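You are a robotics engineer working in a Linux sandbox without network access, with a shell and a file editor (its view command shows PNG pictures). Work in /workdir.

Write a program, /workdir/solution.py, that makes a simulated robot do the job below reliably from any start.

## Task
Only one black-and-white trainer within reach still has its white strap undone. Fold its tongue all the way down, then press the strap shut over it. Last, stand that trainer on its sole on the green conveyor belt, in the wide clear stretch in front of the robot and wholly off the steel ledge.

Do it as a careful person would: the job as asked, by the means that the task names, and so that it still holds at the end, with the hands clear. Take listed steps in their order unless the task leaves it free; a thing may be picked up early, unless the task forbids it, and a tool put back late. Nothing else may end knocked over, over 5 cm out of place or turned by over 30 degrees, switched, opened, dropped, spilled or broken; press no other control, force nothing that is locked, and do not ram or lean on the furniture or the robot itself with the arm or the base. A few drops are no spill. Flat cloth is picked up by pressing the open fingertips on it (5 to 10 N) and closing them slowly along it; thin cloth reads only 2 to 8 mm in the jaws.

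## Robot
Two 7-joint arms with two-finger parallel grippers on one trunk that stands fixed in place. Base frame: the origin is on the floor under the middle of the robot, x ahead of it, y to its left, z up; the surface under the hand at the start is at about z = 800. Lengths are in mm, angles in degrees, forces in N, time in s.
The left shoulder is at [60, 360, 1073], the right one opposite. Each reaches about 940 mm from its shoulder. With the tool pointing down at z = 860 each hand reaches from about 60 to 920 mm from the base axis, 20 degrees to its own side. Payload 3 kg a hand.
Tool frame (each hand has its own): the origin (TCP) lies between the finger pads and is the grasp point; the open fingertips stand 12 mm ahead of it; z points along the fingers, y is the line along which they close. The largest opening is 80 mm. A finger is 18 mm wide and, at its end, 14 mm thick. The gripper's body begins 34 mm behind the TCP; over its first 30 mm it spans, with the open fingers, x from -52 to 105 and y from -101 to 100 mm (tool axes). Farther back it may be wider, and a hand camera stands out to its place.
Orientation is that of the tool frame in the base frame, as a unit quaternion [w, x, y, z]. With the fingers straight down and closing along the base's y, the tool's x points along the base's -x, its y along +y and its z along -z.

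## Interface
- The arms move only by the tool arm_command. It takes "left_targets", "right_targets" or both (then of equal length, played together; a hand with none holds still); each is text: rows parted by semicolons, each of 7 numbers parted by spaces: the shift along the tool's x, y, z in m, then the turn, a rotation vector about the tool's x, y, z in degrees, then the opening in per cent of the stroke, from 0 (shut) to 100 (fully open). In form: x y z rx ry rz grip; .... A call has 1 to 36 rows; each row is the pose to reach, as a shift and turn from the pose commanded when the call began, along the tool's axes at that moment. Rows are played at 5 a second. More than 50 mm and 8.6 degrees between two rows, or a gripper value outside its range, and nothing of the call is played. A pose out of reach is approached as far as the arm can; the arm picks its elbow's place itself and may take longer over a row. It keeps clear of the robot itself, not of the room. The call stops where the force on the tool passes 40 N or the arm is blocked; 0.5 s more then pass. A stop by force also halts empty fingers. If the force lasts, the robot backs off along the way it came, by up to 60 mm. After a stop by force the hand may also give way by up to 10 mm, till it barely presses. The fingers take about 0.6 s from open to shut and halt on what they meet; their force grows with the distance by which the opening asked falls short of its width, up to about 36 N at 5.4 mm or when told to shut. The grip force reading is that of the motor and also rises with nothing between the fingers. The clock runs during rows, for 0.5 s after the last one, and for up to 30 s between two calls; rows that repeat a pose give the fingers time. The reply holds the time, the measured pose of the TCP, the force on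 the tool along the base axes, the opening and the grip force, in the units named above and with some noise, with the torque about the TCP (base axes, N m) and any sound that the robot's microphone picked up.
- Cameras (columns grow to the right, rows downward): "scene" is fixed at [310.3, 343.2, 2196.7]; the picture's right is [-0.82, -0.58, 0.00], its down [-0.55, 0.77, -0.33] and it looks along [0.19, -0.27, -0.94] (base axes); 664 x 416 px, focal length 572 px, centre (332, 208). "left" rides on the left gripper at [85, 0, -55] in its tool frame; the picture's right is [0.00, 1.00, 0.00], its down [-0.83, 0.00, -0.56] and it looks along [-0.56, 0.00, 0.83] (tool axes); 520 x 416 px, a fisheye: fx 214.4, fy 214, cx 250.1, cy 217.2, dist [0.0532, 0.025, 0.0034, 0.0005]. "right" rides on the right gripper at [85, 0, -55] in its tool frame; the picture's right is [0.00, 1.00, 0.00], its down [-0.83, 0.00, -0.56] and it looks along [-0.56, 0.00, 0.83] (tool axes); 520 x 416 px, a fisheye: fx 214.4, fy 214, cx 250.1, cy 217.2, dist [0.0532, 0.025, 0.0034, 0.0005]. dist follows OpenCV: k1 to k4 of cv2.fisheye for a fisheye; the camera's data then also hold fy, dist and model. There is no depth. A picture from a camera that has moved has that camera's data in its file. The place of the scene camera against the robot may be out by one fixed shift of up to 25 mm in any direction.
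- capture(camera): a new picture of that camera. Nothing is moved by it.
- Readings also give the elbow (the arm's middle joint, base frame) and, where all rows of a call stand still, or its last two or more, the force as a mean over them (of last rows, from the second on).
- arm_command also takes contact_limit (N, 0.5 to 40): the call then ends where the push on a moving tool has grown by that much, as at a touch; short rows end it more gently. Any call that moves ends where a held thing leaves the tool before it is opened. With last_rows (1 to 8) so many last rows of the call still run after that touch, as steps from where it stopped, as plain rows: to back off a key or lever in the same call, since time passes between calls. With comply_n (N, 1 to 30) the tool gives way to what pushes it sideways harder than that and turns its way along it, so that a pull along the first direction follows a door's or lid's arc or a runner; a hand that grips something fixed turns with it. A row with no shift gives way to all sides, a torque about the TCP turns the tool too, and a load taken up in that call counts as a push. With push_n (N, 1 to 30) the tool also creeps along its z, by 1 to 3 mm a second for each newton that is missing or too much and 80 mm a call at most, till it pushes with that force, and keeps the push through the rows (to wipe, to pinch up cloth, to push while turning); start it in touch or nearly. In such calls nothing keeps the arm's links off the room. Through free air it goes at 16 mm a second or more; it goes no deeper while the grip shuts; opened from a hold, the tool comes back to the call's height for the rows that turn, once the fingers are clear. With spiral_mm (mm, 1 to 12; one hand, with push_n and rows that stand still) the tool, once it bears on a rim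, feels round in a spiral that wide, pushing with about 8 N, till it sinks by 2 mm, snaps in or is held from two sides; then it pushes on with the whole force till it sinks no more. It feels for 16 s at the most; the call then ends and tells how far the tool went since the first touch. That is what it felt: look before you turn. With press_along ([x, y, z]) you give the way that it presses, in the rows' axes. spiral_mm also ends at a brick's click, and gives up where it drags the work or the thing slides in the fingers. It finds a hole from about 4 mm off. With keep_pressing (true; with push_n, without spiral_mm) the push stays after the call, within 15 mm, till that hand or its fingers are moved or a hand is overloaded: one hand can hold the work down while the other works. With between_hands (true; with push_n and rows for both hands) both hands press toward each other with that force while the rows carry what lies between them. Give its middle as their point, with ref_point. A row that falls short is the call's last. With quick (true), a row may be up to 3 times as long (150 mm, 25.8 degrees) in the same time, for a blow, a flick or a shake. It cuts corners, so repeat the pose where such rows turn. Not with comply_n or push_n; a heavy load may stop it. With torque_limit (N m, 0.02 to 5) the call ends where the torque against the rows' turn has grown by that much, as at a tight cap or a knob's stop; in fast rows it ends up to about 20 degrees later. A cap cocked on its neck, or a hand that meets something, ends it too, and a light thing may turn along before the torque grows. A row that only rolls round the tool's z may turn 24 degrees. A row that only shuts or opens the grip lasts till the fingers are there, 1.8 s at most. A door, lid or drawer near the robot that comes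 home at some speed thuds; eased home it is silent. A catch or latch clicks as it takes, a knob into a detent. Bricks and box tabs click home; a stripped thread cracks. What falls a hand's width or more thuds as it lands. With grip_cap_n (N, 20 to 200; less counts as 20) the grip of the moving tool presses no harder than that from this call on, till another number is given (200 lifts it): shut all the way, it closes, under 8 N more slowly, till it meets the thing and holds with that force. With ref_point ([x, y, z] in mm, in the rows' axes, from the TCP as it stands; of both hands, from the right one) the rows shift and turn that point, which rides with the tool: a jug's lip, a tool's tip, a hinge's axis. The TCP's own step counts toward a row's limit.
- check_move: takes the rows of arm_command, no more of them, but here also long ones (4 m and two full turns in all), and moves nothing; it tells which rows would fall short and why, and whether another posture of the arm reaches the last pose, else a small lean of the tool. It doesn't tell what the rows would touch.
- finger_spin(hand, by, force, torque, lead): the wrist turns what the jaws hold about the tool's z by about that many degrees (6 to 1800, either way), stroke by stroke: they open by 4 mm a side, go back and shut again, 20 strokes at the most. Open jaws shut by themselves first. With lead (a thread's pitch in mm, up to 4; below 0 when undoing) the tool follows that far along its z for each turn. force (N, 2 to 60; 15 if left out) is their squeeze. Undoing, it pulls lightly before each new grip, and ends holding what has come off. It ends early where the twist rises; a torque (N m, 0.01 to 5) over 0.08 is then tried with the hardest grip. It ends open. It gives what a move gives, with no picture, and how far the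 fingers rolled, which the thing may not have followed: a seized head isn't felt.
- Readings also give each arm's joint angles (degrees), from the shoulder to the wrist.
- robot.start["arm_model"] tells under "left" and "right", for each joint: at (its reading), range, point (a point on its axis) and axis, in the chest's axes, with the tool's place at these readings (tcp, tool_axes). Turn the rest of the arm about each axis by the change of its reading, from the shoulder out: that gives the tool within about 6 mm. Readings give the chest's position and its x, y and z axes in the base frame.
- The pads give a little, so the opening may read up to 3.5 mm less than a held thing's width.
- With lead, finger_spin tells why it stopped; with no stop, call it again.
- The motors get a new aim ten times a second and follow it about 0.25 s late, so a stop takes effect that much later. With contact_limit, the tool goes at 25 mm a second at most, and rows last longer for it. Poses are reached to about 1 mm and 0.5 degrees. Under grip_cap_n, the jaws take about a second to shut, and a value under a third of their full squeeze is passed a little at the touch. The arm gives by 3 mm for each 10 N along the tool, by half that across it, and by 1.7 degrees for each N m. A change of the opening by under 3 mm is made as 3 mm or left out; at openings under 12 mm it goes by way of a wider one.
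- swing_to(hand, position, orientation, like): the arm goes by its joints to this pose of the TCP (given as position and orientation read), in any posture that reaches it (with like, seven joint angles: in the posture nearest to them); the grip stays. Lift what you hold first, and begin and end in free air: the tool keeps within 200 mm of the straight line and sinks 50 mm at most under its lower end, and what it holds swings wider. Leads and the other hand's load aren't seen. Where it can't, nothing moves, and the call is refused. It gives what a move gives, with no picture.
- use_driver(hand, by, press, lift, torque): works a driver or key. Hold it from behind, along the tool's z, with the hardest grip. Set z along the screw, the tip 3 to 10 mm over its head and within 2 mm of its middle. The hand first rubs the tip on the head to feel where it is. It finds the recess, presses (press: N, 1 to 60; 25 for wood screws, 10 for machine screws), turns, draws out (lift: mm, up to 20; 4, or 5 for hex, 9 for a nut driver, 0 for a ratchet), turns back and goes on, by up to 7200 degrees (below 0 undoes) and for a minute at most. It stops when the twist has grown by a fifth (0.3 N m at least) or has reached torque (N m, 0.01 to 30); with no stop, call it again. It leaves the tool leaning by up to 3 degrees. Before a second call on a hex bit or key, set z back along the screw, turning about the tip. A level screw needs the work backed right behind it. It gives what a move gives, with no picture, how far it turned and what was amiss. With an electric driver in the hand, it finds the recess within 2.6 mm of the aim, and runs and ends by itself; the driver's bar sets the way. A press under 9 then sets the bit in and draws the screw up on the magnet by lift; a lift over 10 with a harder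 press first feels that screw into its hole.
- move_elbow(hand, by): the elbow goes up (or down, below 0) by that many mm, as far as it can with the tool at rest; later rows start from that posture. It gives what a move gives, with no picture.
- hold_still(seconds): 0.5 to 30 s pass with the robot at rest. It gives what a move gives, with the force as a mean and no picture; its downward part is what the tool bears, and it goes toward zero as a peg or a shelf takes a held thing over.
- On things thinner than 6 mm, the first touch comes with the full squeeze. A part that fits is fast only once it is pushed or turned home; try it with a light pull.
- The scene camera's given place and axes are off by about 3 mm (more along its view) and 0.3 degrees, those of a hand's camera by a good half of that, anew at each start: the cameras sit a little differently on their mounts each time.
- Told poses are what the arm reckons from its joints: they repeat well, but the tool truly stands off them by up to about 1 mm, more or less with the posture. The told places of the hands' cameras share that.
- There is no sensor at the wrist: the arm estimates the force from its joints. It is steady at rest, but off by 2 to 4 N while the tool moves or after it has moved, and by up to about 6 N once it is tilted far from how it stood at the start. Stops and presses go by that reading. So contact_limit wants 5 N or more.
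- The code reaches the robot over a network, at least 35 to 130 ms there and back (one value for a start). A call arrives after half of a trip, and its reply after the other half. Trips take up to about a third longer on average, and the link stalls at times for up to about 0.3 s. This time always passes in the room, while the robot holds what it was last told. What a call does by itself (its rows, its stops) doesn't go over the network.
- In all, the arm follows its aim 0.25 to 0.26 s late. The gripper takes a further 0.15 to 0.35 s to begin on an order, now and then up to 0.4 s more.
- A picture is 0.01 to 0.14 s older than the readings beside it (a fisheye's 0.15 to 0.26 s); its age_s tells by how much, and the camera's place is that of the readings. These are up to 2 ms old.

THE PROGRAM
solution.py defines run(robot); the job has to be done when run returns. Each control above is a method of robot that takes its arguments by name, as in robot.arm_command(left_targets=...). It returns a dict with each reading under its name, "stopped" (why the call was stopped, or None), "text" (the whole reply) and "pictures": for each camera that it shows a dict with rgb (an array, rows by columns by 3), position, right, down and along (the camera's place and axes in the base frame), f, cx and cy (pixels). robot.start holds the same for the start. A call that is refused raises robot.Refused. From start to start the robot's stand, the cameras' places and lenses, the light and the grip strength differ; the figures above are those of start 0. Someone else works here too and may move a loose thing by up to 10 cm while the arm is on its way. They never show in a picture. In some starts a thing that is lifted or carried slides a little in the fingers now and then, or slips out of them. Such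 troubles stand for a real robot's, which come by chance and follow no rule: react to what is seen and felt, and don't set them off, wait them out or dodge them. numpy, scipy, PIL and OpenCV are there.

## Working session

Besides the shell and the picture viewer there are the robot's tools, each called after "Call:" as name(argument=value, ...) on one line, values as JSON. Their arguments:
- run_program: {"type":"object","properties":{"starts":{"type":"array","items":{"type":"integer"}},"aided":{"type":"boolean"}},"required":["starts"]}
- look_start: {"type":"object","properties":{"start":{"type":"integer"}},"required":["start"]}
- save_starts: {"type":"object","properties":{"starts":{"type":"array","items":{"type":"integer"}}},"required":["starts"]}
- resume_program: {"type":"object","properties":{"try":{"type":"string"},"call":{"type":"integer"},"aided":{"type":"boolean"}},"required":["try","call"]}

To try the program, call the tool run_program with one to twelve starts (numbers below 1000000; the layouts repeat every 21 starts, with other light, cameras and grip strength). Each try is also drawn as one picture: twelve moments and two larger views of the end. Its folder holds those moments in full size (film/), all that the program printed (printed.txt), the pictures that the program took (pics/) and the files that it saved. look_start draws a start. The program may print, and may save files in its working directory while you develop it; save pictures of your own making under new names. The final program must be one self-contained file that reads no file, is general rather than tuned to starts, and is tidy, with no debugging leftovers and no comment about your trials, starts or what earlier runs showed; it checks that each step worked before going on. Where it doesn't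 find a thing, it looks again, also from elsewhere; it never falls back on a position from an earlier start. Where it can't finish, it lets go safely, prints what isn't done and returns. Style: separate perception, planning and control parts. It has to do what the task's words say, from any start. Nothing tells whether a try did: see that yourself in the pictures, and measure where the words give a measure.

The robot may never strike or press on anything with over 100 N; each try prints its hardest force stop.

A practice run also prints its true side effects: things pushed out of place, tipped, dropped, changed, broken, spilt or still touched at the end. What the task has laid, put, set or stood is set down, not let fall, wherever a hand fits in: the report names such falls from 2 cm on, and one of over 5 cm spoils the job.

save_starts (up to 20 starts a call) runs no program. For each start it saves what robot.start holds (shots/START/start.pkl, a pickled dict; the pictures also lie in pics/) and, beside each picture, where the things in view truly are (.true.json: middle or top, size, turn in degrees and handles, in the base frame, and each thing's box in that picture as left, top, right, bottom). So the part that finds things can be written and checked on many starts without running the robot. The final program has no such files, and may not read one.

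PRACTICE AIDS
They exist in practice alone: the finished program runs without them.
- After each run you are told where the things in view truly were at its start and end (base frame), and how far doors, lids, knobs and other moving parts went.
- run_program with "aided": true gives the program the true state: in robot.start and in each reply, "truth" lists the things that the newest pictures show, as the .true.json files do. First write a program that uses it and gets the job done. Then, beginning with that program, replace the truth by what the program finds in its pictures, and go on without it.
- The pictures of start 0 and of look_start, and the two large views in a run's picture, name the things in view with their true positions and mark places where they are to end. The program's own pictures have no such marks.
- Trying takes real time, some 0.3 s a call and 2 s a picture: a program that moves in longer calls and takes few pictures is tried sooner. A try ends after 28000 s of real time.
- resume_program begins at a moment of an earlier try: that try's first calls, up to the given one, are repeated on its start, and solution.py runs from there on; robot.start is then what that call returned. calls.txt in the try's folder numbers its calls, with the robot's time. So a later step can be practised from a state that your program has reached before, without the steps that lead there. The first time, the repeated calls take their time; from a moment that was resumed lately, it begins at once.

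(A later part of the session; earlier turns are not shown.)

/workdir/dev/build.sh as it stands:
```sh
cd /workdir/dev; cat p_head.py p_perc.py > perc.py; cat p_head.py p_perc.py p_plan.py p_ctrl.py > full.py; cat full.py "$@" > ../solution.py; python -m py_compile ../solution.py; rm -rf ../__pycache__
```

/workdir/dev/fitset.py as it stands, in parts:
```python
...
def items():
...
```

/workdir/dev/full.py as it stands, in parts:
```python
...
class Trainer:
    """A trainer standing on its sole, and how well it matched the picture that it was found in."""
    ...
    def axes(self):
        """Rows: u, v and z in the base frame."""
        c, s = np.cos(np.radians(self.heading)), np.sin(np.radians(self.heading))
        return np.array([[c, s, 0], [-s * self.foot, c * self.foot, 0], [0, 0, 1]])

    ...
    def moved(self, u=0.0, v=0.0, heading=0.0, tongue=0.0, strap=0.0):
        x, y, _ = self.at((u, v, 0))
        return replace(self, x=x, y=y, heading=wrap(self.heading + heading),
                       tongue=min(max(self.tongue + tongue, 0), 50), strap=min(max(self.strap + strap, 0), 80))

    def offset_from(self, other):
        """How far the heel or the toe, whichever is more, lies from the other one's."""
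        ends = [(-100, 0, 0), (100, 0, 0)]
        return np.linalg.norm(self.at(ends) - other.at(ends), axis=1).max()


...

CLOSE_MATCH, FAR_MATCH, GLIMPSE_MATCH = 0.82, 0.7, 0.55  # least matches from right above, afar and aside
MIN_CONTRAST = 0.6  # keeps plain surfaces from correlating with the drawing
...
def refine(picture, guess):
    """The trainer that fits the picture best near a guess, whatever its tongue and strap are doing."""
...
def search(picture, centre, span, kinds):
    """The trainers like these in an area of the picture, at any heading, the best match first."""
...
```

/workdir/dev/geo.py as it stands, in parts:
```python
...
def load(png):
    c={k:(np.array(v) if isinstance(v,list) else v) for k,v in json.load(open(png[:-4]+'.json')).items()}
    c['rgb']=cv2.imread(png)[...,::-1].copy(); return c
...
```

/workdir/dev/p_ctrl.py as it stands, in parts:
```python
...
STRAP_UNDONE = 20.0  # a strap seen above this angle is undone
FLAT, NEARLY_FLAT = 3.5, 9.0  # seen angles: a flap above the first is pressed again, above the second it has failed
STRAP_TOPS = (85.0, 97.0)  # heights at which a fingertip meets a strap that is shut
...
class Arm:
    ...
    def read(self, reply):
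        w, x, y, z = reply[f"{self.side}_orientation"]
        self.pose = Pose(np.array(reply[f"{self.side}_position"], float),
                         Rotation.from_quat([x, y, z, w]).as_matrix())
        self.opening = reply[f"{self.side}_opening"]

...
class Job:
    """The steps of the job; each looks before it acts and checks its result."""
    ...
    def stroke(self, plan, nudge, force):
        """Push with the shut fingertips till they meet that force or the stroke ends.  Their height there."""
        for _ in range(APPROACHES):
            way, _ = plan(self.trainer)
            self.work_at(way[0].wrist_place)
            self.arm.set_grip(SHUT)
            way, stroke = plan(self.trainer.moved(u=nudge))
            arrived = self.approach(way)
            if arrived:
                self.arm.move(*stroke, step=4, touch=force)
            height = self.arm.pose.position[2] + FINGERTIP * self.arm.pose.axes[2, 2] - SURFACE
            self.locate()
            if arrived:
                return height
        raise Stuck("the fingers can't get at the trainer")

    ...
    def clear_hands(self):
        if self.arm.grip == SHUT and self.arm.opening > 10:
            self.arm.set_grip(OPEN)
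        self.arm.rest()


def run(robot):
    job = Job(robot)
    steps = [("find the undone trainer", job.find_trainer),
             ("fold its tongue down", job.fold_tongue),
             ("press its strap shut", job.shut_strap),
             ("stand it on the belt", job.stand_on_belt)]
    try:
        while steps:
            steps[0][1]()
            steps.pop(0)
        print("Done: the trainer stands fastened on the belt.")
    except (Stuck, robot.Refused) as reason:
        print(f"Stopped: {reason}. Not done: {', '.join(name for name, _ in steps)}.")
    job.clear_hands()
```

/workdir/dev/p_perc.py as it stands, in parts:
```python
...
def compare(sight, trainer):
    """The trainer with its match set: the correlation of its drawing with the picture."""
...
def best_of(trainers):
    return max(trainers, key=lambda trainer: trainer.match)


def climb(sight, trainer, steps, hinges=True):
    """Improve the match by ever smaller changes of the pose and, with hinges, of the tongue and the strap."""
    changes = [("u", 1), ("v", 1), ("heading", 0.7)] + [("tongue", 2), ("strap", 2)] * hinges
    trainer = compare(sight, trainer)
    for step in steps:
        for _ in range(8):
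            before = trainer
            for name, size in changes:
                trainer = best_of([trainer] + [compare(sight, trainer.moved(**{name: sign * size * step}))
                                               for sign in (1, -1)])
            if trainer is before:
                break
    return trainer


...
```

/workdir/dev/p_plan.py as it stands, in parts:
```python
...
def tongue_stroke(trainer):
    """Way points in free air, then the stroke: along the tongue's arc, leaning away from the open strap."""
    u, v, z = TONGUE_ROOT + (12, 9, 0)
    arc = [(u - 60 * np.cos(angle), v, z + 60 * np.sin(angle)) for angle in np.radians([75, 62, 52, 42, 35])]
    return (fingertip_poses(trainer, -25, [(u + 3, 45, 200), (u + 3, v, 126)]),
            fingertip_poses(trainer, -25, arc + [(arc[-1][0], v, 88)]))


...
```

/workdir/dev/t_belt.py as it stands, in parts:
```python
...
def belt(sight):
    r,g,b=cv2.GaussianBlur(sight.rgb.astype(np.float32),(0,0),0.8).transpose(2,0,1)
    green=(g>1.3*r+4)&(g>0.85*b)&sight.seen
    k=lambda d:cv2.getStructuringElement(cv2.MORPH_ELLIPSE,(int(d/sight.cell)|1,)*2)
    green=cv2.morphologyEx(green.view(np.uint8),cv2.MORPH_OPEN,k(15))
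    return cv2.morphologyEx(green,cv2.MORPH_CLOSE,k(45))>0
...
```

Call:
run_program(starts=[9,10,11,12,13,16], aided=true)

```text
start 9: the program ran to its end; ended at 107 s after 51 calls; force stops 0; side effects: none; picture: runs/022_start9/film.png
truly, at the start (base frame, mm): shoe tongue middle [510.0, -11.0, 898.0], turned to 35.0 degrees (shut 0.0, open 75.0); hook-and-loop strap middle [484.0, -52.0, 891.0], turned to 60.0 degrees (shut 0.0, open 88.0); medium black-and-white left trainer middle [502.0, -8.0, 853.0], turned -115.0 degrees; conveyor belt top [850.0, 30.0, 800.0], turned -90.0 degrees; hook-and-loop strap middle [729.0, -238.0, 885.0], turned to -0.0 degrees (shut 0.0, open 88.0); shoe tongue middle [721.0, -256.0, 880.0], turned to -0.0 degrees (shut 0.0, open 75.0); outer side of the collar middle [692.0, -284.0, 872.0], turned to -0.0 degrees (shut 0.0, open 28.0); medium shoe form middle [478.0, 210.0, 855.0], turned -67.0 degrees; inner side of the collar middle [691.0, -228.0, 872.0], turned to -0.0 degrees (shut 0.0, open 28.0); outer side of the collar middle [662.0, 276.0, 874.0], turned to -0.0 degrees (shut 0.0, open 28.0); hook-and-loop strap middle [713.0, -370.0, 887.0], turned to -0.0 degrees (shut 0.0, open 88.0); medium shoe form middle [478.0, 210.0, 848.0], turned -67.0 degrees; strap end middle [729.0, -287.0, 871.0], turned to -0.0 degrees (shut 0.0, open 70.0); strap end middle [492.0, -35.0, 946.0], turned to 48.0 degrees (shut 0.0, open 70.0); inner side of the collar middle [672.0, -375.0, 874.0], turned to -0.0 degrees (shut 0.0, open 28.0); medium shoe form middle [478.0, 210.0, 841.0], turned -67.0 degrees
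truly, at the end (base frame, mm): shoe tongue middle [796.0, 96.0, 880.0], turned to -0.0 degrees (shut 0.0, open 75.0); hook-and-loop strap middle [804.0, 78.0, 885.0], turned to -0.0 degrees (shut 0.0, open 88.0); medium black-and-white left trainer middle [801.0, 95.0, 853.0], turned -90.0 degrees; conveyor belt top [850.0, 30.0, 800.0], turned -90.0 degrees; large shoe form middle [450.0, 535.0, 898.0], turned -74.0 degrees; large shoe form middle [450.0, 535.0, 890.0], turned -74.0 degrees; medium shoe form middle [460.0, 425.0, 891.0], turned -89.0 degrees; large shoe form middle [450.0, 535.0, 883.0], turned -74.0 degrees; medium shoe form middle [461.0, 425.0, 884.0], turned -89.0 degrees; large shoe form middle [481.0, -447.0, 883.0], turned -94.0 degrees; large shoe form middle [450.0, 535.0, 875.0], turned -74.0 degrees; medium shoe form middle [461.0, 425.0, 876.0], turned -89.0 degrees; large shoe form middle [481.0, -447.0, 875.0], turned -94.0 degrees; medium shoe form middle [461.0, 425.0, 869.0], turned -89.0 degrees; large shoe form middle [450.0, 535.0, 867.0], turned -74.0 degrees; large shoe form middle [457.0, 359.0, 883.0], turned -86.0 degrees
truly, parts that move: shoe tongue turns from 0 (shut) to 75 (open) degrees: 35 at the start, 35 to 35 on the way, 35 at the end; hook-and-loop strap turns from 0 (shut) to 88 (open) degrees: 60 at the start, 60 to 60 on the way, 60 at the end; hook-and-loop strap turns from 0 (shut) to 88 (open) degrees: -0 at the start, -0 to -0 on the way, -0 at the end; shoe tongue turns from 0 (shut) to 75 (open) degrees: -0 at the start, -0 to -0 on the way, -0 at the end; outer side of the collar turns from 0 (shut) to 28 (open) degrees: -0 at the start, -0 to -0 on the way, -0 at the end; inner side of the collar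 turns from 0 (shut) to 28 (open) degrees: -0 at the start, -0 to -0 on the way, -0 at the end; outer side of the collar turns from 0 (shut) to 28 (open) degrees: -0 at the start, -0 to -0 on the way, -0 at the end; hook-and-loop strap turns from 0 (shut) to 88 (open) degrees: -0 at the start, -0 to -0 on the way, -0 at the end
17 r see (499.7,-6.4,-25.3) t29 s60 m0.93 err [-2.8  0.5] -0.3 [35.0, 60.0, 48.0]
BIAS (6, 0)
24 l see (498.4,-8.0,-25.7) t31 s60 m0.93 err [-3.2 -1.5] -0.7 [35.0, 60.0, 48.0]
  t=36 l [508   5 900] err=[ 0.6 -0.4  1.6] F=[0.4, 0.1, 1.2] o=0.0 stopped in row 22 (left hand): the force on the to
42 l see (498.2,-7.8,-25.4) t0 s60 m0.91 err [-2.6 -1.1] -0.4 [-0.0, 60.0, 48.0]
49 r see (499.6,-6.2,-25.0) t0 s60 m0.91 err [-2.  1.] -0.0 [-0.0, 60.0, 48.0]
  t=63 r [504 -26 904] err=[-0.  -1.7  8.2] F=[-1.6, -0.6, 4.1] o=0.0 stopped in row 24 (right hand): the force on the t
68 r see (499.6,-6.2,-25.0) t0 s0 m0.92 err [-2.  1.] -0.0 [-0.0, -0.0, -0.0]
spot [806.  96.] 133
78 l see (499.2,-7.7,-25.5) t0 s0 m0.93 err [-1.7 -0.5] -0.5 [-0.0, -0.0, -0.0]
  t=98 l [780  96 872] err=[ 0.2 -0.1  5.2] F=[-1.5, 0.9, -0.6] o=72.4 stopped in row 7 (left hand): the force on the too
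103 l see (798.9,94.9,0.4) t0 s0 m0.92 err [-2.1 -0.1] 0.4 [-0.0, -0.0, -0.0]
Done: the trainer stands fastened on the belt.

start 10: the program ran to its end; ended at 104 s after 51 calls; force stops 0; side effects: none; picture: runs/022_start10/film.png
truly, at the start (base frame, mm): shoe tongue middle [510.0, -11.0, 898.0], turned to 35.0 degrees (shut 0.0, open 75.0); hook-and-loop strap middle [484.0, -52.0, 891.0], turned to 60.0 degrees (shut 0.0, open 88.0); medium black-and-white left trainer middle [502.0, -8.0, 853.0], turned -115.0 degrees; conveyor belt top [850.0, 30.0, 800.0], turned -90.0 degrees; strap end middle [492.0, -35.0, 946.0], turned to 48.0 degrees (shut 0.0, open 70.0); small shoe form middle [446.0, -276.0, 845.0], turned -84.0 degrees; outer side of the collar middle [662.0, 276.0, 874.0], turned to -0.0 degrees (shut 0.0, open 28.0); shoe tongue middle [691.0, 307.0, 882.0], turned to -0.0 degrees (shut 0.0, open 75.0); small shoe form middle [446.0, -276.0, 838.0], turned -84.0 degrees; hook-and-loop strap middle [698.0, 326.0, 887.0], turned to -0.0 degrees (shut 0.0, open 88.0); inner side of the collar middle [657.0, 334.0, 874.0], turned to -0.0 degrees (shut 0.0, open 28.0); small shoe form middle [446.0, -276.0, 831.0], turned -84.0 degrees; strap end middle [701.0, 276.0, 873.0], turned to -0.0 degrees (shut 0.0, open 70.0); inner side of the collar middle [691.0, -228.0, 872.0], turned to -0.0 degrees (shut 0.0, open 28.0); inner side of the collar middle [649.0, 364.0, 874.0], turned to -0.0 degrees (shut 0.0, open 28.0); small shoe form middle [446.0, -276.0, 825.0], turned -84.0 degrees
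truly, at the end (base frame, mm): shoe tongue middle [803.0, 91.0, 880.0], turned to -0.0 degrees (shut 0.0, open 75.0); hook-and-loop strap middle [811.0, 73.0, 885.0], turned to -0.0 degrees (shut 0.0, open 88.0); medium black-and-white left trainer middle [808.0, 91.0, 853.0], turned -90.0 degrees; conveyor belt top [850.0, 30.0, 800.0], turned -90.0 degrees; large shoe form middle [450.0, 535.0, 898.0], turned -74.0 degrees; large shoe form middle [450.0, 535.0, 890.0], turned -74.0 degrees; medium shoe form middle [461.0, 425.0, 891.0], turned -89.0 degrees; large shoe form middle [450.0, 535.0, 883.0], turned -74.0 degrees; medium shoe form middle [461.0, 425.0, 884.0], turned -89.0 degrees; large shoe form middle [481.0, -447.0, 883.0], turned -94.0 degrees; large shoe form middle [450.0, 535.0, 875.0], turned -74.0 degrees; medium shoe form middle [461.0, 425.0, 876.0], turned -89.0 degrees; large shoe form middle [481.0, -447.0, 875.0], turned -94.0 degrees; medium shoe form middle [461.0, 425.0, 869.0], turned -89.0 degrees; large shoe form middle [450.0, 535.0, 867.0], turned -74.0 degrees; large shoe form middle [481.0, -447.0, 867.0], turned -94.0 degrees
truly, parts that move: shoe tongue turns from 0 (shut) to 75 (open) degrees: 35 at the start, 35 to 35 on the way, 35 at the end; hook-and-loop strap turns from 0 (shut) to 88 (open) degrees: 60 at the start, 60 to 60 on the way, 60 at the end; strap end turns from 0 (shut) to 70 (open) degrees: 48 at the start, 48 to 48 on the way, 48 at the end; outer side of the collar turns from 0 (shut) to 28 (open) degrees: -0 at the start, -0 to -0 on the way, -0 at the end; shoe tongue turns from 0 (shut) to 75 (open) degrees: -0 at the start, -0 to -0 on the way, -0 at the end; hook-and-loop strap turns from 0 (shut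) to 88 (open) degrees: -0 at the start, -0 to -0 on the way, -0 at the end; inner side of the collar turns from 0 (shut) to 28 (open) degrees: -0 at the start, -0 to -0 on the way, -0 at the end; strap end turns from 0 (shut) to 70 (open) degrees: -0 at the start, -0 to -0 on the way, -0 at the end
16 r see (499.5,-8.3,-25.7) t30 s60 m0.94 err [-2.1 -1.3] -0.7 [35.0, 60.0, 48.0]
BIAS (-6, 0)
23 l see (498.6,-6.4,-25.2) t30 s60 m0.92 err [-3.7  0. ] -0.2 [35.0, 60.0, 48.0]
  t=35 l [496  10 912] err=[ 0.3 -0.1 12.8] F=[-0.2, 2.7, 2.0] o=0.0 stopped in row 20 (left hand): the force on the to
40 l see (498.1,-7.0,-25.5) t0 s60 m0.91 err [-4.  -0.8] -0.5 [-0.0, 60.0, 48.0]
47 r see (500.0,-7.6,-25.3) t0 s60 m0.93 err [-2.  -0.5] -0.3 [-0.0, 60.0, 48.0]
  t=61 r [494 -22 906] err=[-0.1 -2.5 10.2] F=[-0.9, -0.8, 0.9] o=0.0 stopped in row 23 (right hand): the force on the t
66 r see (499.2,-8.1,-25.7) t0 s0 m0.94 err [-2.5 -1.3] -0.7 [-0.0, -0.0, -0.0]
spot [802.  92.] 129
76 l see (499.3,-7.3,-25.3) t0 s0 m0.93 err [-2.8 -0.5] -0.3 [-0.0, -0.0, -0.0]
  t=96 l [776  92 872] err=[-0.2 -0.1  5.5] F=[0.6, 0.7, -1.5] o=71.4 stopped in row 8 (left hand): the force on the too
100 l see (805.0,91.1,-0.3) t0 s0 m0.92 err [-3.   0.1] -0.3 [-0.0, -0.0, -0.0]
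Done: the trainer stands fastened on the belt.

start 11: the program ran to its end; ended at 106 s after 51 calls; force stops 0; side effects: none; picture: runs/022_start11/film.png
truly, at the start (base frame, mm): shoe tongue middle [510.0, -11.0, 898.0], turned to 35.0 degrees (shut 0.0, open 75.0); hook-and-loop strap middle [484.0, -52.0, 891.0], turned to 60.0 degrees (shut 0.0, open 88.0); medium black-and-white left trainer middle [502.0, -8.0, 853.0], turned -115.0 degrees; conveyor belt top [850.0, 30.0, 800.0], turned -90.0 degrees; outer side of the collar middle [692.0, -285.0, 872.0], turned to -0.0 degrees (shut 0.0, open 28.0); inner side of the collar middle [672.0, -375.0, 874.0], turned to -0.0 degrees (shut 0.0, open 28.0); hook-and-loop strap middle [712.0, -371.0, 887.0], turned to -0.0 degrees (shut 0.0, open 88.0); inner side of the collar middle [691.0, -228.0, 872.0], turned to -0.0 degrees (shut 0.0, open 28.0); shoe tongue middle [721.0, -256.0, 880.0], turned to -0.0 degrees (shut 0.0, open 75.0); hook-and-loop strap middle [729.0, -238.0, 885.0], turned to -0.0 degrees (shut 0.0, open 88.0); shoe tongue middle [712.0, -390.0, 882.0], turned to -0.0 degrees (shut 0.0, open 75.0); strap end middle [729.0, -288.0, 871.0], turned to -0.0 degrees (shut 0.0, open 70.0); outer side of the collar middle [693.0, -429.0, 874.0], turned to -0.0 degrees (shut 0.0, open 28.0); medium shoe form middle [472.0, -353.0, 849.0], turned -89.0 degrees; medium shoe form middle [472.0, -353.0, 841.0], turned -89.0 degrees; large shoe form middle [481.0, -447.0, 883.0], turned -94.0 degrees
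truly, at the end (base frame, mm): shoe tongue middle [796.0, 92.0, 880.0], turned to -0.0 degrees (shut 0.0, open 75.0); hook-and-loop strap middle [803.0, 74.0, 885.0], turned to -0.0 degrees (shut 0.0, open 88.0); medium black-and-white left trainer middle [801.0, 91.0, 853.0], turned -91.0 degrees; conveyor belt top [850.0, 30.0, 800.0], turned -90.0 degrees; large shoe form middle [450.0, 535.0, 898.0], turned -74.0 degrees; large shoe form middle [450.0, 535.0, 890.0], turned -74.0 degrees; medium shoe form middle [461.0, 425.0, 891.0], turned -89.0 degrees; large shoe form middle [450.0, 535.0, 883.0], turned -74.0 degrees; medium shoe form middle [461.0, 425.0, 884.0], turned -89.0 degrees; large shoe form middle [481.0, -447.0, 883.0], turned -94.0 degrees; large shoe form middle [450.0, 535.0, 875.0], turned -74.0 degrees; medium shoe form middle [461.0, 425.0, 876.0], turned -89.0 degrees; large shoe form middle [481.0, -447.0, 875.0], turned -94.0 degrees; large shoe form middle [450.0, 535.0, 867.0], turned -74.0 degrees; medium shoe form middle [461.0, 425.0, 869.0], turned -89.0 degrees; large shoe form middle [481.0, -447.0, 867.0], turned -94.0 degrees
truly, parts that move: shoe tongue turns from 0 (shut) to 75 (open) degrees: 35 at the start, 35 to 35 on the way, 35 at the end; hook-and-loop strap turns from 0 (shut) to 88 (open) degrees: 60 at the start, 60 to 60 on the way, 60 at the end; outer side of the collar turns from 0 (shut) to 28 (open) degrees: -0 at the start, -0 to -0 on the way, -0 at the end; inner side of the collar turns from 0 (shut) to 28 (open) degrees: -0 at the start, -0 to -0 on the way, -0 at the end; hook-and-loop strap turns from 0 (shut) to 88 (open) degrees: -0 at the start, -0 to -0 on the way, -0 at the end; inner side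 of the collar turns from 0 (shut) to 28 (open) degrees: -0 at the start, -0 to -0 on the way, -0 at the end; shoe tongue turns from 0 (shut) to 75 (open) degrees: -0 at the start, -0 to -0 on the way, -0 at the end; hook-and-loop strap turns from 0 (shut) to 88 (open) degrees: -0 at the start, -0 to -0 on the way, -0 at the end
16 r see (501.3,-6.7,-24.5) t28 s60 m0.90 err [-1.2  0.9] 0.5 [35.0, 60.0, 48.0]
BIAS (0, 6)
23 l see (502.5,-6.3,-26.1) t30 s60 m0.91 err [-0.3  1.7] -1.1 [35.0, 60.0, 48.0]
41 l see (502.7,-6.7,-25.9) t0 s60 m0.90 err [0.9 1.9] -0.9 [-0.0, 60.0, 48.0]
48 r see (500.4,-7.4,-25.2) t0 s60 m0.89 err [-0.7  0.3] -0.2 [-0.0, 60.0, 48.0]
  t=62 r [500 -18 906] err=[-1.2 -2.2 10.4] F=[0.3, -0.9, 2.3] o=0.0 stopped in row 23 (right hand): the force on the t
67 r see (500.8,-7.9,-25.9) t0 s0 m0.91 err [-1.1 -0.4] -0.9 [-0.0, -0.0, -0.0]
spot [802.  92.] 129
77 l see (503.1,-5.8,-25.7) t0 s0 m0.92 err [0.  2.5] -0.7 [-0.0, -0.0, -0.0]
  t=84 l [481   8 874] err=[ 0.  -0.2  1.7] F=[1.1, -0.7, 0.8] o=79.8 stopped in row 15 (left hand): the force on the to
  t=97 l [776  92 874] err=[0.2 0.2 7.1] F=[-0.2, 0.5, -1.3] o=71.5 stopped in row 7 (left hand): the force on the too
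102 l see (802.9,93.0,-1.4) t0 s0 m0.92 err [1.8 2. ] -0.4 [-0.0, -0.0, -0.0]
Done: the trainer stands fastened on the belt.

start 12: the program ran to its end; ended at 111 s after 54 calls; force stops 0; side effects: none; picture: runs/022_start12/film.png
truly, at the start (base frame, mm): shoe tongue middle [510.0, -11.0, 898.0], turned to 35.0 degrees (shut 0.0, open 75.0); hook-and-loop strap middle [484.0, -52.0, 891.0], turned to 60.0 degrees (shut 0.0, open 88.0); medium black-and-white left trainer middle [502.0, -8.0, 853.0], turned -115.0 degrees; conveyor belt top [850.0, 30.0, 800.0], turned -90.0 degrees; small shoe form middle [446.0, -276.0, 845.0], turned -84.0 degrees; small shoe form middle [446.0, -276.0, 838.0], turned -84.0 degrees; strap end middle [492.0, -35.0, 946.0], turned to 48.0 degrees (shut 0.0, open 70.0); medium shoe form middle [472.0, -353.0, 849.0], turned -89.0 degrees; small shoe form middle [446.0, -276.0, 831.0], turned -84.0 degrees; medium shoe form middle [472.0, -353.0, 841.0], turned -89.0 degrees; small shoe form middle [446.0, -276.0, 825.0], turned -84.0 degrees; medium shoe form middle [472.0, -353.0, 834.0], turned -89.0 degrees; medium shoe form middle [478.0, 210.0, 855.0], turned -67.0 degrees; small shoe form middle [446.0, -276.0, 818.0], turned -84.0 degrees; large shoe form middle [481.0, -447.0, 883.0], turned -94.0 degrees; medium shoe form middle [472.0, -353.0, 827.0], turned -89.0 degrees
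truly, at the end (base frame, mm): shoe tongue middle [800.0, 98.0, 880.0], turned to -0.0 degrees (shut 0.0, open 75.0); hook-and-loop strap middle [808.0, 80.0, 885.0], turned to -0.0 degrees (shut 0.0, open 88.0); medium black-and-white left trainer middle [804.0, 97.0, 853.0], turned -87.0 degrees; conveyor belt top [850.0, 30.0, 800.0], turned -90.0 degrees; large shoe form middle [481.0, -447.0, 883.0], turned -94.0 degrees; large shoe form middle [481.0, -447.0, 875.0], turned -94.0 degrees; large shoe form middle [481.0, -447.0, 867.0], turned -94.0 degrees; large shoe form middle [457.0, 358.0, 883.0], turned -86.0 degrees; large shoe form middle [481.0, -447.0, 860.0], turned -94.0 degrees; large shoe form middle [457.0, 358.0, 875.0], turned -86.0 degrees; large shoe form middle [481.0, -447.0, 852.0], turned -94.0 degrees; large shoe form middle [457.0, 358.0, 867.0], turned -86.0 degrees; large shoe form middle [481.0, -447.0, 844.0], turned -94.0 degrees; large shoe form middle [457.0, 358.0, 860.0], turned -86.0 degrees; large shoe form middle [481.0, -447.0, 837.0], turned -94.0 degrees; large shoe form middle [457.0, 358.0, 852.0], turned -86.0 degrees
truly, parts that move: shoe tongue turns from 0 (shut) to 75 (open) degrees: 35 at the start, -0 to 35 on the way, -0 at the end; hook-and-loop strap turns from 0 (shut) to 88 (open) degrees: 60 at the start, -0 to 60 on the way, -0 at the end; strap end turns from 0 (shut) to 70 (open) degrees: 48 at the start, -0 to 48 on the way, -0 at the end; inner side of the collar turns from 0 (shut) to 28 (open) degrees: -0 at the start, -0 to -0 on the way, -0 at the end; outer side of the collar turns from 0 (shut) to 28 (open) degrees: -0 at the start, -0 to -0 on the way, -0 at the end; inner side of the collar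 turns from 0 (shut) to 28 (open) degrees: -0 at the start, -0 to -0 on the way, -0 at the end; inner side of the collar turns from 0 (shut) to 28 (open) degrees: -0 at the start, -0 to -0 on the way, -0 at the end; inner side of the collar turns from 0 (shut) to 28 (open) degrees: -0 at the start, -0 to -0 on the way, -0 at the end
16 r see (500.2,-8.0,-25.2) t30 s60 m0.93 err [-1.7 -0.8] -0.2 [35.0, 60.0, 48.0]
BIAS (0, -6)
23 l see (499.6,-9.2,-25.5) t30 s60 m0.94 err [-1.6 -2.1] -0.5 [35.0, 60.0, 48.0]
  t=36 l [500   3 913] err=[ 0.8  0.3 14.1] F=[2.1, -1.5, 3.4] o=0.0 stopped in row 20 (left hand): the force on the to
41 l see (499.0,-9.1,-25.2) t1 s60 m0.93 err [-1.4 -1.8] -0.2 [-0.0, 60.0, 48.0]
48 r see (499.2,-8.3,-25.4) t1 s60 m0.92 err [-1.5 -1. ] -0.4 [-0.0, 60.0, 48.0]
  t=62 r [496 -29 904] err=[-0.1 -1.6  8. ] F=[1.3, -1.0, 2.7] o=0.0 stopped in row 24 (right hand): the force on the t
67 r see (499.5,-8.1,-25.4) t0 s0 m0.93 err [-1.3 -0.8] -0.4 [-0.0, -0.0, -0.0]
spot [802.  96.] 129
77 l see (499.4,-9.2,-25.3) t0 s0 m0.94 err [-0.9 -1.8] -0.3 [-0.0, -0.0, -0.0]
  t=84 l [475  -1 880] err=[0.5 0.9 8.2] F=[2.8, -0.3, 1.8] o=79.9 stopped in row 14 (left hand): the force on the to
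  t=102 l [776  96 873] err=[0.1 0.2 5.8] F=[0.7, -0.3, 0.4] o=72.1 stopped in row 7 (left hand): the force on the too
107 l see (803.1,94.6,2.2) t0 s0 m0.94 err [-1.  -2.4] -0.8 [-0.0, -0.0, -0.0]
Done: the trainer stands fastened on the belt.

start 13: the program ran to its end; ended at 105 s after 51 calls; force stops 0; side effects: none; picture: runs/022_start13/film.png
truly, at the start (base frame, mm): shoe tongue middle [510.0, -11.0, 898.0], turned to 35.0 degrees (shut 0.0, open 75.0); hook-and-loop strap middle [484.0, -52.0, 891.0], turned to 60.0 degrees (shut 0.0, open 88.0); medium black-and-white left trainer middle [502.0, -8.0, 853.0], turned -115.0 degrees; conveyor belt top [850.0, 30.0, 800.0], turned -90.0 degrees; outer side of the collar middle [692.0, -285.0, 872.0], turned to -0.0 degrees (shut 0.0, open 28.0); inner side of the collar middle [672.0, -375.0, 874.0], turned to -0.0 degrees (shut 0.0, open 28.0); hook-and-loop strap middle [712.0, -371.0, 887.0], turned to -0.0 degrees (shut 0.0, open 88.0); shoe tongue middle [721.0, -256.0, 880.0], turned to -0.0 degrees (shut 0.0, open 75.0); inner side of the collar middle [691.0, -228.0, 872.0], turned to -0.0 degrees (shut 0.0, open 28.0); hook-and-loop strap middle [729.0, -238.0, 885.0], turned to -0.0 degrees (shut 0.0, open 88.0); strap end middle [729.0, -288.0, 871.0], turned to -0.0 degrees (shut 0.0, open 70.0); shoe tongue middle [712.0, -390.0, 882.0], turned to -0.0 degrees (shut 0.0, open 75.0); outer side of the collar middle [693.0, -429.0, 874.0], turned to -0.0 degrees (shut 0.0, open 28.0); strap end middle [731.0, -417.0, 873.0], turned to -0.0 degrees (shut 0.0, open 70.0); medium shoe form middle [472.0, -353.0, 849.0], turned -89.0 degrees; medium shoe form middle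 [478.0, 210.0, 855.0], turned -67.0 degrees
truly, at the end (base frame, mm): shoe tongue middle [798.0, 98.0, 881.0], turned to 1.2 degrees (shut 0.0, open 75.0); hook-and-loop strap middle [805.0, 80.0, 885.0], turned to -0.0 degrees (shut 0.0, open 88.0); medium black-and-white left trainer middle [803.0, 97.0, 853.0], turned -90.0 degrees; conveyor belt top [850.0, 30.0, 800.0], turned -90.0 degrees; large shoe form middle [450.0, 535.0, 898.0], turned -74.0 degrees; large shoe form middle [450.0, 535.0, 890.0], turned -74.0 degrees; medium shoe form middle [461.0, 425.0, 891.0], turned -89.0 degrees; large shoe form middle [450.0, 535.0, 883.0], turned -74.0 degrees; medium shoe form middle [461.0, 425.0, 884.0], turned -89.0 degrees; large shoe form middle [481.0, -447.0, 883.0], turned -94.0 degrees; large shoe form middle [450.0, 535.0, 875.0], turned -74.0 degrees; medium shoe form middle [461.0, 425.0, 876.0], turned -89.0 degrees; large shoe form middle [481.0, -447.0, 875.0], turned -94.0 degrees; large shoe form middle [450.0, 535.0, 867.0], turned -74.0 degrees; medium shoe form middle [461.0, 425.0, 869.0], turned -89.0 degrees; large shoe form middle [481.0, -447.0, 867.0], turned -94.0 degrees
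truly, parts that move: shoe tongue turns from 0 (shut) to 75 (open) degrees: 35 at the start, 35 to 35 on the way, 35 at the end; hook-and-loop strap turns from 0 (shut) to 88 (open) degrees: 60 at the start, 60 to 60 on the way, 60 at the end; outer side of the collar turns from 0 (shut) to 28 (open) degrees: -0 at the start, -0 to -0 on the way, -0 at the end; inner side of the collar turns from 0 (shut) to 28 (open) degrees: -0 at the start, -0 to -0 on the way, -0 at the end; hook-and-loop strap turns from 0 (shut) to 88 (open) degrees: -0 at the start, -0 to -0 on the way, -0 at the end; shoe tongue turns from 0 (shut) to 75 (open) degrees: -0 at the start, -0 to -0 on the way, -0 at the end; inner side of the collar turns from 0 (shut) to 28 (open) degrees: -0 at the start, -0 to -0 on the way, -0 at the end; hook-and-loop strap turns from 0 (shut) to 88 (open) degrees: -0 at the start, -0 to -0 on the way, -0 at the end
16 r see (502.4,-8.4,-25.0) t29 s60 m0.92 err [ 0.5 -0.2] 0.0 [35.0, 60.0, 48.0]
BIAS (4, 4)
23 l see (500.6,-6.2,-25.3) t31 s60 m0.93 err [-2.  1.] -0.3 [35.0, 60.0, 48.0]
41 l see (497.8,-4.6,-25.2) t2 s60 m0.91 err [-1.7  0.7] -0.2 [1.6, 60.0, 48.0]
48 r see (500.4,-7.0,-25.3) t1 s59 m0.91 err [ 1.6 -0.3] -0.3 [1.6, 60.0, 48.0]
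  t=61 r [502 -19 905] err=[-0.5 -1.7  9.4] F=[-0.7, -0.8, 2.8] o=0.0 stopped in row 23 (right hand): the force on the t
66 r see (500.4,-6.6,-24.8) t1 s0 m0.93 err [ 1.5 -0. ] 0.2 [1.5, -0.0, -0.0]
spot [806.  96.] 129
76 l see (498.1,-4.5,-25.2) t2 s0 m0.92 err [-1.5  1. ] -0.2 [1.5, -0.0, -0.0]
  t=96 l [780  97 873] err=[0.4 0.  5.6] F=[2.7, 0.3, -1.0] o=72.3 stopped in row 8 (left hand): the force on the too
102 l see (801.8,97.1,-0.4) t1 s0 m0.93 err [-1.2  0.1] -0.4 [1.2, -0.0, -0.0]
Done: the trainer stands fastened on the belt.

start 16: the program ran to its end; ended at 105 s after 51 calls; force stops 0; side effects: none; picture: runs/022_start16/film.png
truly, at the start (base frame, mm): shoe tongue middle [510.0, -11.0, 898.0], turned to 35.0 degrees (shut 0.0, open 75.0); hook-and-loop strap middle [484.0, -52.0, 891.0], turned to 60.0 degrees (shut 0.0, open 88.0); medium black-and-white left trainer middle [502.0, -8.0, 853.0], turned -115.0 degrees; conveyor belt top [850.0, 30.0, 800.0], turned -90.0 degrees; outer side of the collar middle [662.0, 276.0, 874.0], turned to -0.0 degrees (shut 0.0, open 28.0); strap end middle [492.0, -35.0, 946.0], turned to 48.0 degrees (shut 0.0, open 70.0); medium shoe form middle [478.0, 210.0, 855.0], turned -67.0 degrees; large shoe form middle [457.0, 359.0, 883.0], turned -86.0 degrees; inner side of the collar middle [657.0, 334.0, 874.0], turned to -0.0 degrees (shut 0.0, open 28.0); medium shoe form middle [478.0, 210.0, 848.0], turned -67.0 degrees; large shoe form middle [457.0, 359.0, 875.0], turned -86.0 degrees; shoe tongue middle [691.0, 307.0, 882.0], turned to -0.0 degrees (shut 0.0, open 75.0); inner side of the collar middle [649.0, 364.0, 874.0], turned to -0.0 degrees (shut 0.0, open 28.0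); hook-and-loop strap middle [697.0, 326.0, 887.0], turned to -0.0 degrees (shut 0.0, open 88.0); medium shoe form middle [478.0, 210.0, 841.0], turned -67.0 degrees; large shoe form middle [457.0, 359.0, 867.0], turned -86.0 degrees
truly, at the end (base frame, mm): shoe tongue middle [802.0, 96.0, 880.0], turned to -0.0 degrees (shut 0.0, open 75.0); hook-and-loop strap middle [810.0, 78.0, 885.0], turned to -0.0 degrees (shut 0.0, open 88.0); medium black-and-white left trainer middle [807.0, 95.0, 853.0], turned -89.0 degrees; conveyor belt top [850.0, 30.0, 800.0], turned -90.0 degrees; large shoe form middle [450.0, 535.0, 898.0], turned -74.0 degrees; medium shoe form middle [460.0, 425.0, 891.0], turned -89.0 degrees; medium shoe form middle [461.0, 425.0, 884.0], turned -89.0 degrees; large shoe form middle [481.0, -447.0, 883.0], turned -94.0 degrees; medium shoe form middle [461.0, 425.0, 876.0], turned -89.0 degrees; large shoe form middle [481.0, -447.0, 875.0], turned -94.0 degrees; medium shoe form middle [461.0, 425.0, 869.0], turned -89.0 degrees; large shoe form middle [481.0, -447.0, 867.0], turned -94.0 degrees; large shoe form middle [457.0, 359.0, 883.0], turned -86.0 degrees; medium shoe form middle [461.0, 425.0, 862.0], turned -89.0 degrees; large shoe form middle [481.0, -447.0, 860.0], turned -94.0 degrees; large shoe form middle [457.0, 359.0, 875.0], turned -86.0 degrees
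truly, parts that move: shoe tongue turns from 0 (shut) to 75 (open) degrees: 35 at the start, 35 to 35 on the way, 35 at the end; hook-and-loop strap turns from 0 (shut) to 88 (open) degrees: 60 at the start, 60 to 60 on the way, 60 at the end; outer side of the collar turns from 0 (shut) to 28 (open) degrees: -0 at the start, -0 to -0 on the way, -0 at the end; strap end turns from 0 (shut) to 70 (open) degrees: 48 at the start, -0 to 48 on the way, -0 at the end; inner side of the collar turns from 0 (shut) to 28 (open) degrees: -0 at the start, -0 to -0 on the way, -0 at the end; shoe tongue turns from 0 (shut) to 75 (open) degrees: -0 at the start, -0 to -0 on the way, -0 at the end; inner side of the collar turns from 0 (shut) to 28 (open) degrees: -0 at the start, -0 to -0 on the way, -0 at the end; hook-and-loop strap turns from 0 (shut) to 88 (open) degrees: -0 at the start, -0 to -0 on the way, -0 at the end
16 r see (502.9,-9.8,-25.3) t31 s59 m0.91 err [ 1.6 -1.3] -0.3 [35.0, 60.0, 48.0]
BIAS (-4, -4)
23 l see (500.6,-6.8,-25.7) t30 s60 m0.93 err [-1.8  0.5] -0.7 [35.0, 60.0, 48.0]
  t=35 l [497   6 913] err=[ 0.6 -0.4 14.1] F=[1.5, 1.4, 2.9] o=0.0 stopped in row 20 (left hand): the force on the to
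40 l see (500.8,-7.8,-25.5) t0 s60 m0.91 err [-1.1 -0.3] -0.5 [-0.0, 60.0, 48.0]
48 r see (503.3,-9.5,-25.3) t0 s60 m0.92 err [ 1.8 -0.8] -0.3 [-0.0, 60.0, 48.0]
  t=61 r [494 -25 904] err=[-0.3 -1.7  8.3] F=[-0.6, -3.0, 2.9] o=0.0 stopped in row 22 (right hand): the force on the t
66 r see (502.9,-8.7,-25.3) t0 s0 m0.93 err [ 1.5 -1.2] -0.3 [-0.0, -0.0, -0.0]
spot [802.  96.] 125
76 l see (501.9,-6.8,-25.5) t0 s0 m0.93 err [-0.1  0.1] -0.5 [-0.0, -0.0, -0.0]
  t=96 l [776  96 872] err=[ 0.4 -0.5  4.6] F=[2.6, 0.5, 1.4] o=71.8 stopped in row 8 (left hand): the force on the too
101 l see (806.7,95.4,0.8) t0 s0 m0.92 err [-0.3  0.4] -0.2 [-0.0, -0.0, -0.0]
Done: the trainer stands fastened on the belt.
```

```bash
cd /workdir/dev; python - <<'E'
def sub(fn, old, new):
    s=open(fn).read(); assert s.count(old)==1,(fn,old,s.count(old)); open(fn,'w').write(s.replace(old,new))
sub('p_plan.py','TONGUE_ROOT + (12, 9, 0)','TONGUE_ROOT + (12, 7, 0)')
sub('p_ctrl.py','FLAT, NEARLY_FLAT = 3.5, 9.0','FLAT, NEARLY_FLAT = 2.5, 9.0')
sub('p_ctrl.py','''            way, _ = plan(self.trainer)
''','''            way, stroke = plan(self.trainer)
''')
s=open('p_ctrl.py').read()
s=s[:s.index('def run(robot)')]+'''def run(robot):
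    job = Job(robot)
    to_do = {"find the undone trainer": job.find_trainer,
             "fold its tongue down": job.fold_tongue,
             "press its strap shut": job.shut_strap,
             "stand it on the belt": job.stand_on_belt}
    try:
        for name, step in list(to_do.items()):
            step()
            del to_do[name]
        print("Done: the trainer stands fastened on the belt.")
    except (Stuck, robot.Refused) as reason:
        print(f"Stopped: {reason}. Not done: {', '.join(to_do)}.")
    job.clear_hands()
'''
open('p_ctrl.py','w').write(s)
E
sh build.sh; cat > t_false.py <<'E'
import glob,pickle,numpy as np
from multiprocessing import Pool
from full import *
def one(f):
    rng=np.random.default_rng(len(f)+sum(map(ord,f))); out=[]
    for r in pickle.load(open(f,'rb')):
        if r.get('seen'):
            t=Trainer(**r['seen']); out.append((t.match,0,-1))
            for k in range(3):
                d=rng.uniform(15,100); a=rng.uniform(0,6.28)
                s=refine(r['pic'],t.moved(d*np.cos(a),d*np.sin(a),rng.uniform(-25,25)))
                out.append((s.match,s.offset_from(t),d))
    return out
if __name__=='__main__':
    R=np.array(sum(Pool(4).map(one,sorted(glob.glob('../runs/0[12][0-9]*/rec.pkl'))),[]))
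    T=R[R[:,2]<0]; print('true',len(T),np.percentile(T[:,0],[0,1,5,50]))
    F=R[R[:,1]>6]; print('false',len(F),len(R)); print(np.round(F[np.argsort(-F[:,0])[:15]],2))
E
nproc; time python t_false.py
```

```text
2
true 176 [0.88342659 0.88676535 0.90191754 0.92658253]
false 286 704
[[ 0.89  6.68 25.36]
 [ 0.88  7.99 19.23]
 [ 0.88  8.11 21.08]
 [ 0.88  8.68 43.34]
 [ 0.86  8.06 54.64]
 [ 0.86  8.52 54.93]
 [ 0.86  9.72 28.34]
 [ 0.85 12.18 30.91]
 [ 0.84 11.72 25.36]
 [ 0.83 14.35 36.28]
 [ 0.81 15.71 25.78]
 [ 0.81 14.36 25.78]
 [ 0.8  15.34 49.5 ]
 [ 0.8  10.09 42.89]
 [ 0.79 20.82 16.76]]
real	0m44.578s
user	1m21.320s
sys	0m1.774s
```

```bash
cd /workdir/dev; cat > t_false2.py <<'E'
import glob,pickle,numpy as np
from multiprocessing import Pool
from full import *
def one(f):
    rng=np.random.default_rng(len(f)+sum(map(ord,f))); out=[]
    for r in pickle.load(open(f,'rb')):
        if r.get('seen'):
            t=Trainer(**r['seen'])
            for k in range(6):
                d=rng.uniform(0,35); a=rng.uniform(0,6.28)
                g=t.moved(d*np.cos(a),d*np.sin(a),rng.uniform(-8,8))
                s=refine(r['pic'],g)
                s2=refine(r['pic'],s) if s.offset_from(t)>3.5 else s
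                e=t.axes[:2,:2]@(s.place-t.place)
                out.append((s.match,s.offset_from(t),s.offset_from(g),*e,s.heading-t.heading,t.tongue,s.tongue,t.strap,s.strap,t.match,s2.match,s2.offset_from(t)))
    return out
if __name__=='__main__':
    np.set_printoptions(linewidth=200,suppress=True)
    R=np.array(sum(Pool(2).map(one,sorted(glob.glob('../runs/0[12][0-9]*/rec.pkl'))),[]))
    F=R[R[:,1]>3.5]; print('off',len(F),len(R),'after second',(R[:,-1]>3.5).sum(), 'of those with match>.82',((R[:,-1]>3.5)&(R[:,-2]>.82)).sum()); print(np.round(F[np.argsort(-F[:,0])[:30]],2))
E
time python t_false2.py
```

```text
off 44 1056 after second 14 of those with match>.82 11
[[ 0.92  4.76 38.44  0.3  -1.88 -1.65 28.5  28.   60.   59.    0.92  0.92  4.21]
 [ 0.91  3.75 19.12 -0.03 -1.1  -1.52 28.   28.   59.5  59.    0.9   0.91  4.04]
 [ 0.91  3.86 25.27 -0.22  1.57  1.31  0.    0.    0.    0.    0.92  0.91  2.78]
 [ 0.91  4.02 10.14  0.13 -1.13 -1.66 28.   28.   59.5  59.    0.9   0.91  4.27]
 [ 0.9   4.89 11.88 -0.    1.81  1.77  0.    0.   60.   60.5   0.93  0.93  1.2 ]
 [ 0.9   3.89  2.25  0.42  1.61  1.29  0.    0.    0.    0.    0.93  0.93  0.81]
 [ 0.9   4.46 34.96 -0.36 -1.65 -1.6   0.    0.    0.    0.5   0.93  0.93  1.16]
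 [ 0.9   4.63 21.43  0.16  1.72  1.67  0.    0.    0.    0.    0.93  0.93  0.48]
 [ 0.9   4.43 17.95 -0.18 -1.65 -1.59  0.    0.    0.    0.    0.92  0.92  1.6 ]
 [ 0.9   4.68  9.5  -0.24  1.82  1.64  0.    0.    0.    0.    0.92  0.92  0.72]
 [ 0.9   3.84 14.29  0.1   1.49  1.35  0.    0.    0.    0.    0.91  0.91  0.77]
 [ 0.9   4.81 13.34  0.04  1.87  1.68  0.    0.    0.    0.    0.92  0.92  0.59]
 [ 0.89  4.54 20.31  0.4  -1.99 -1.45  0.    0.   59.5  58.5   0.91  0.91  0.57]
 [ 0.89  5.44 14.28 -0.34 -1.99 -1.97  0.    0.    0.    1.    0.93  0.93  0.98]
 [ 0.89  6.6   9.94 -0.28 -2.64 -2.26  0.    0.5   0.    0.    0.93  0.93  1.55]
 [ 0.89  5.6  44.33  0.21 -2.03 -2.04 29.5  29.5  59.5  59.    0.93  0.93  0.87]
 [ 0.88  7.57 24.01  0.13  3.04  2.6   0.    0.    0.    0.    0.93  0.93  0.5 ]
 [ 0.88  6.51 38.83  0.18  2.6   2.24  0.    0.    0.    0.    0.91  0.91  0.66]
 [ 0.88  8.77 13.95  0.38 -3.58 -2.98  0.    0.    0.    1.    0.94  0.88  8.2 ]
 [ 0.88  8.01 21.87 -0.63 -3.29 -2.69 29.   29.5  60.   59.5   0.93  0.88  8.01]
 [ 0.87  7.12  9.84 -0.55 -2.84 -2.44  0.    0.5   0.    0.5   0.92  0.92  1.51]
 [ 0.87  5.06 22.49 -0.88 -1.88 -1.77  2.    3.   60.   59.5   0.91  0.91  0.81]
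 [ 0.87  5.55 25.98  0.4   2.1   1.97  0.    0.    0.    0.    0.9   0.89  1.65]
 [ 0.86  9.4  10.    0.18 -3.44 -3.42 37.5  37.5  60.   58.5   0.93  0.93  0.92]
 [ 0.86  8.8  23.66 -0.04 -3.42 -3.08  0.5   0.    0.5   1.    0.92  0.93  1.48]
 [ 0.86  7.8  18.51 -0.71 -2.85 -2.81  0.    1.    0.    0.    0.92  0.92  0.78]
 [ 0.86  8.8   9.72  0.15 -3.63 -2.96  0.    0.    0.    1.    0.93  0.89  5.47]
 [ 0.86 10.03 35.4  -0.25 -4.17 -3.35  0.    0.    0.    0.    0.93  0.93  1.1 ]
 [ 0.85 10.76 25.26 -0.53 -4.23 -3.72  0.    0.5   0.5   2.5   0.93  0.93  0.9 ]
 [ 0.85 11.19 16.75  0.5  -4.48 -3.85  0.5   0.    6.5   7.    0.93  0.93  0.54]]
real	1m12.998s
user	2m7.687s
sys	0m2.635s
```

```bash
cd /workdir/dev; python - <<'E'
def sub(fn, old, new):
    s=open(fn).read(); assert s.count(old)==1,(fn,old,s.count(old)); open(fn,'w').write(s.replace(old,new))
sub('p_perc.py','''    changes = [("u", 1), ("v", 1), ("heading", 0.7)] + [("tongue", 2), ("strap", 2)] * hinges
''','''    about_heel = {"v": 0.8 * trainer.foot, "heading": 0.7}
    changes = [{"u": 1}, {"v": 1}, {"heading": 0.7}, about_heel] + [{"tongue": 2}, {"strap": 2}] * hinges
''')
sub('p_perc.py','''            for name, size in changes:
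                trainer = best_of([trainer] + [compare(sight, trainer.moved(**{name: sign * size * step}))
                                               for sign in (1, -1)])
''','''            for change in changes:
                trials = [trainer.moved(**{name: size * by for name, size in change.items()}) for by in (step, -step)]
                trainer = best_of([trainer] + [compare(sight, trial) for trial in trials])
''')
E
sh build.sh; time python t_false2.py; python t_false.py
```

```text
off 3 1056 after second 1 of those with match>.82 0
[[  0.92   3.75  27.52   0.12  -1.38  -1.36  28.5   28.5   60.    59.     0.92   0.92   2.77]
 [  0.91   3.59  19.31   0.07  -0.94  -1.52  28.    28.    59.5   59.     0.9    0.91   3.49]
 [  0.41  54.76  24.99 -39.83  -2.09 -17.42   0.    34.     0.    51.     0.89   0.4   52.4 ]]
true 176 [0.88342659 0.88676535 0.90191754 0.92658253]
false 273 704
[[  0.65 183.53  99.35]
 [  0.65 186.96  94.24]
 [  0.64 188.16  99.35]
 [  0.64 181.73  89.66]
 [  0.64 177.94  77.73]
 [  0.64 176.95  87.43]
 [  0.63 191.2   77.44]
 [  0.63 152.79  64.71]
 [  0.63 187.07  99.35]
 [  0.63 147.74  99.26]
 [  0.63 147.41  93.21]
 [  0.63 173.91  87.43]
 [  0.63 150.9   97.79]
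 [  0.63 151.1   78.34]
 [  0.62 181.31  99.35]]
real	1m29.639s
user	2m36.765s
sys	0m2.500s
```

```bash
cd /workdir/dev; sed -i 's/FAR_MATCH, GLIMPSE_MATCH = 0.82, 0.7, 0.55/FAR_MATCH, GLIMPSE_MATCH = 0.78, 0.7, 0.55/' p_perc.py; sh build.sh; cat > t_scene3.py <<'E'
import glob,pickle,numpy as np
from multiprocessing import Pool
from full import *
U=[Trainer(foot=f,tongue=35,strap=60) for f in (1,-1)]
def one(f):
    p=[r['pic'] for r in pickle.load(open(f,'rb')) if r['pic'].get('model')!='fisheye'][0]
    S=search(p,(600,0),(800,1500),U)
    return f[8:-8]+' '+' | '.join(f'{t.x:.0f},{t.y:.0f},{t.heading:.0f} f{t.foot} s{t.strap:.0f} {t.match:.2f}' for t in S[:3])
if __name__=='__main__':
    print('\n'.join(Pool(2).map(one,sorted(glob.glob('../runs/01[4-9]*/rec.pkl')+glob.glob('../runs/020*/rec.pkl')))))
E
python t_scene3.py; awk 'length>120{print FILENAME": "FNR": "length}' ../solution.py; grep -n -i "truth\|pickle\|debug\|start [0-9]\|open(" ../solution.py
```

```text
014_start2 503,-7,-25 f1 s60 0.90 | 729,-255,1 f-1 s0 0.84 | 698,311,4 f-1 s0 0.78
015_start10 495,-10,-26 f1 s60 0.85 | 689,310,4 f-1 s1 0.77
015_start11 494,-1,-26 f1 s60 0.86 | 692,319,4 f-1 s1 0.78
015_start12 505,-11,-25 f1 s60 0.90 | 732,-262,1 f-1 s0 0.83 | 702,309,4 f-1 s1 0.78
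015_start13 497,-8,-26 f1 s60 0.86 | 694,312,4 f-1 s0 0.79 | 691,-513,12 f1 s1 0.71
015_start14 499,-11,-25 f1 s60 0.86 | 695,310,4 f-1 s0 0.82
015_start15 489,-10,-26 f1 s60 0.77
015_start16 511,-8,-25 f1 s60 0.89 | 735,-259,1 f-1 s0 0.81
015_start9 496,-11,-25 f1 s60 0.89 | 722,-260,1 f-1 s0 0.83 | 691,308,4 f-1 s0 0.77
017_start17 506,-1,-25 f1 s60 0.88 | 733,-249,1 f-1 s0 0.81 | 699,318,4 f-1 s1 0.77
017_start21 498,48,-25 f1 s60 0.85
017_start22 514,98,-25 f1 s60 0.89 | 742,-152,1 f-1 s0 0.80
018_start18 494,-6,-25 f1 s60 0.85
018_start20 508,-10,-25 f1 s60 0.90 | 735,-262,0 f-1 s0 0.82 | 704,311,4 f-1 s1 0.78
018_start24 501,47,-26 f1 s60 0.87 | 698,366,4 f-1 s2 0.81
018_start25 498,90,-26 f1 s60 0.86 | 443,-177,-171 f1 s52 0.70
020_start26 496,-7,-26 f1 s60 0.86 | 440,-275,-170 f1 s54 0.71
020_start27 498,93,-26 f1 s60 0.85 | 695,412,4 f-1 s0 0.75
020_start28 499,-5,-25 f1 s60 0.85 | 693,316,4 f-1 s0 0.78
020_start42 495,43,-26 f1 s60 0.85 | 690,361,4 f-1 s0 0.79 | 432,-224,-174 f1 s66 0.71
```

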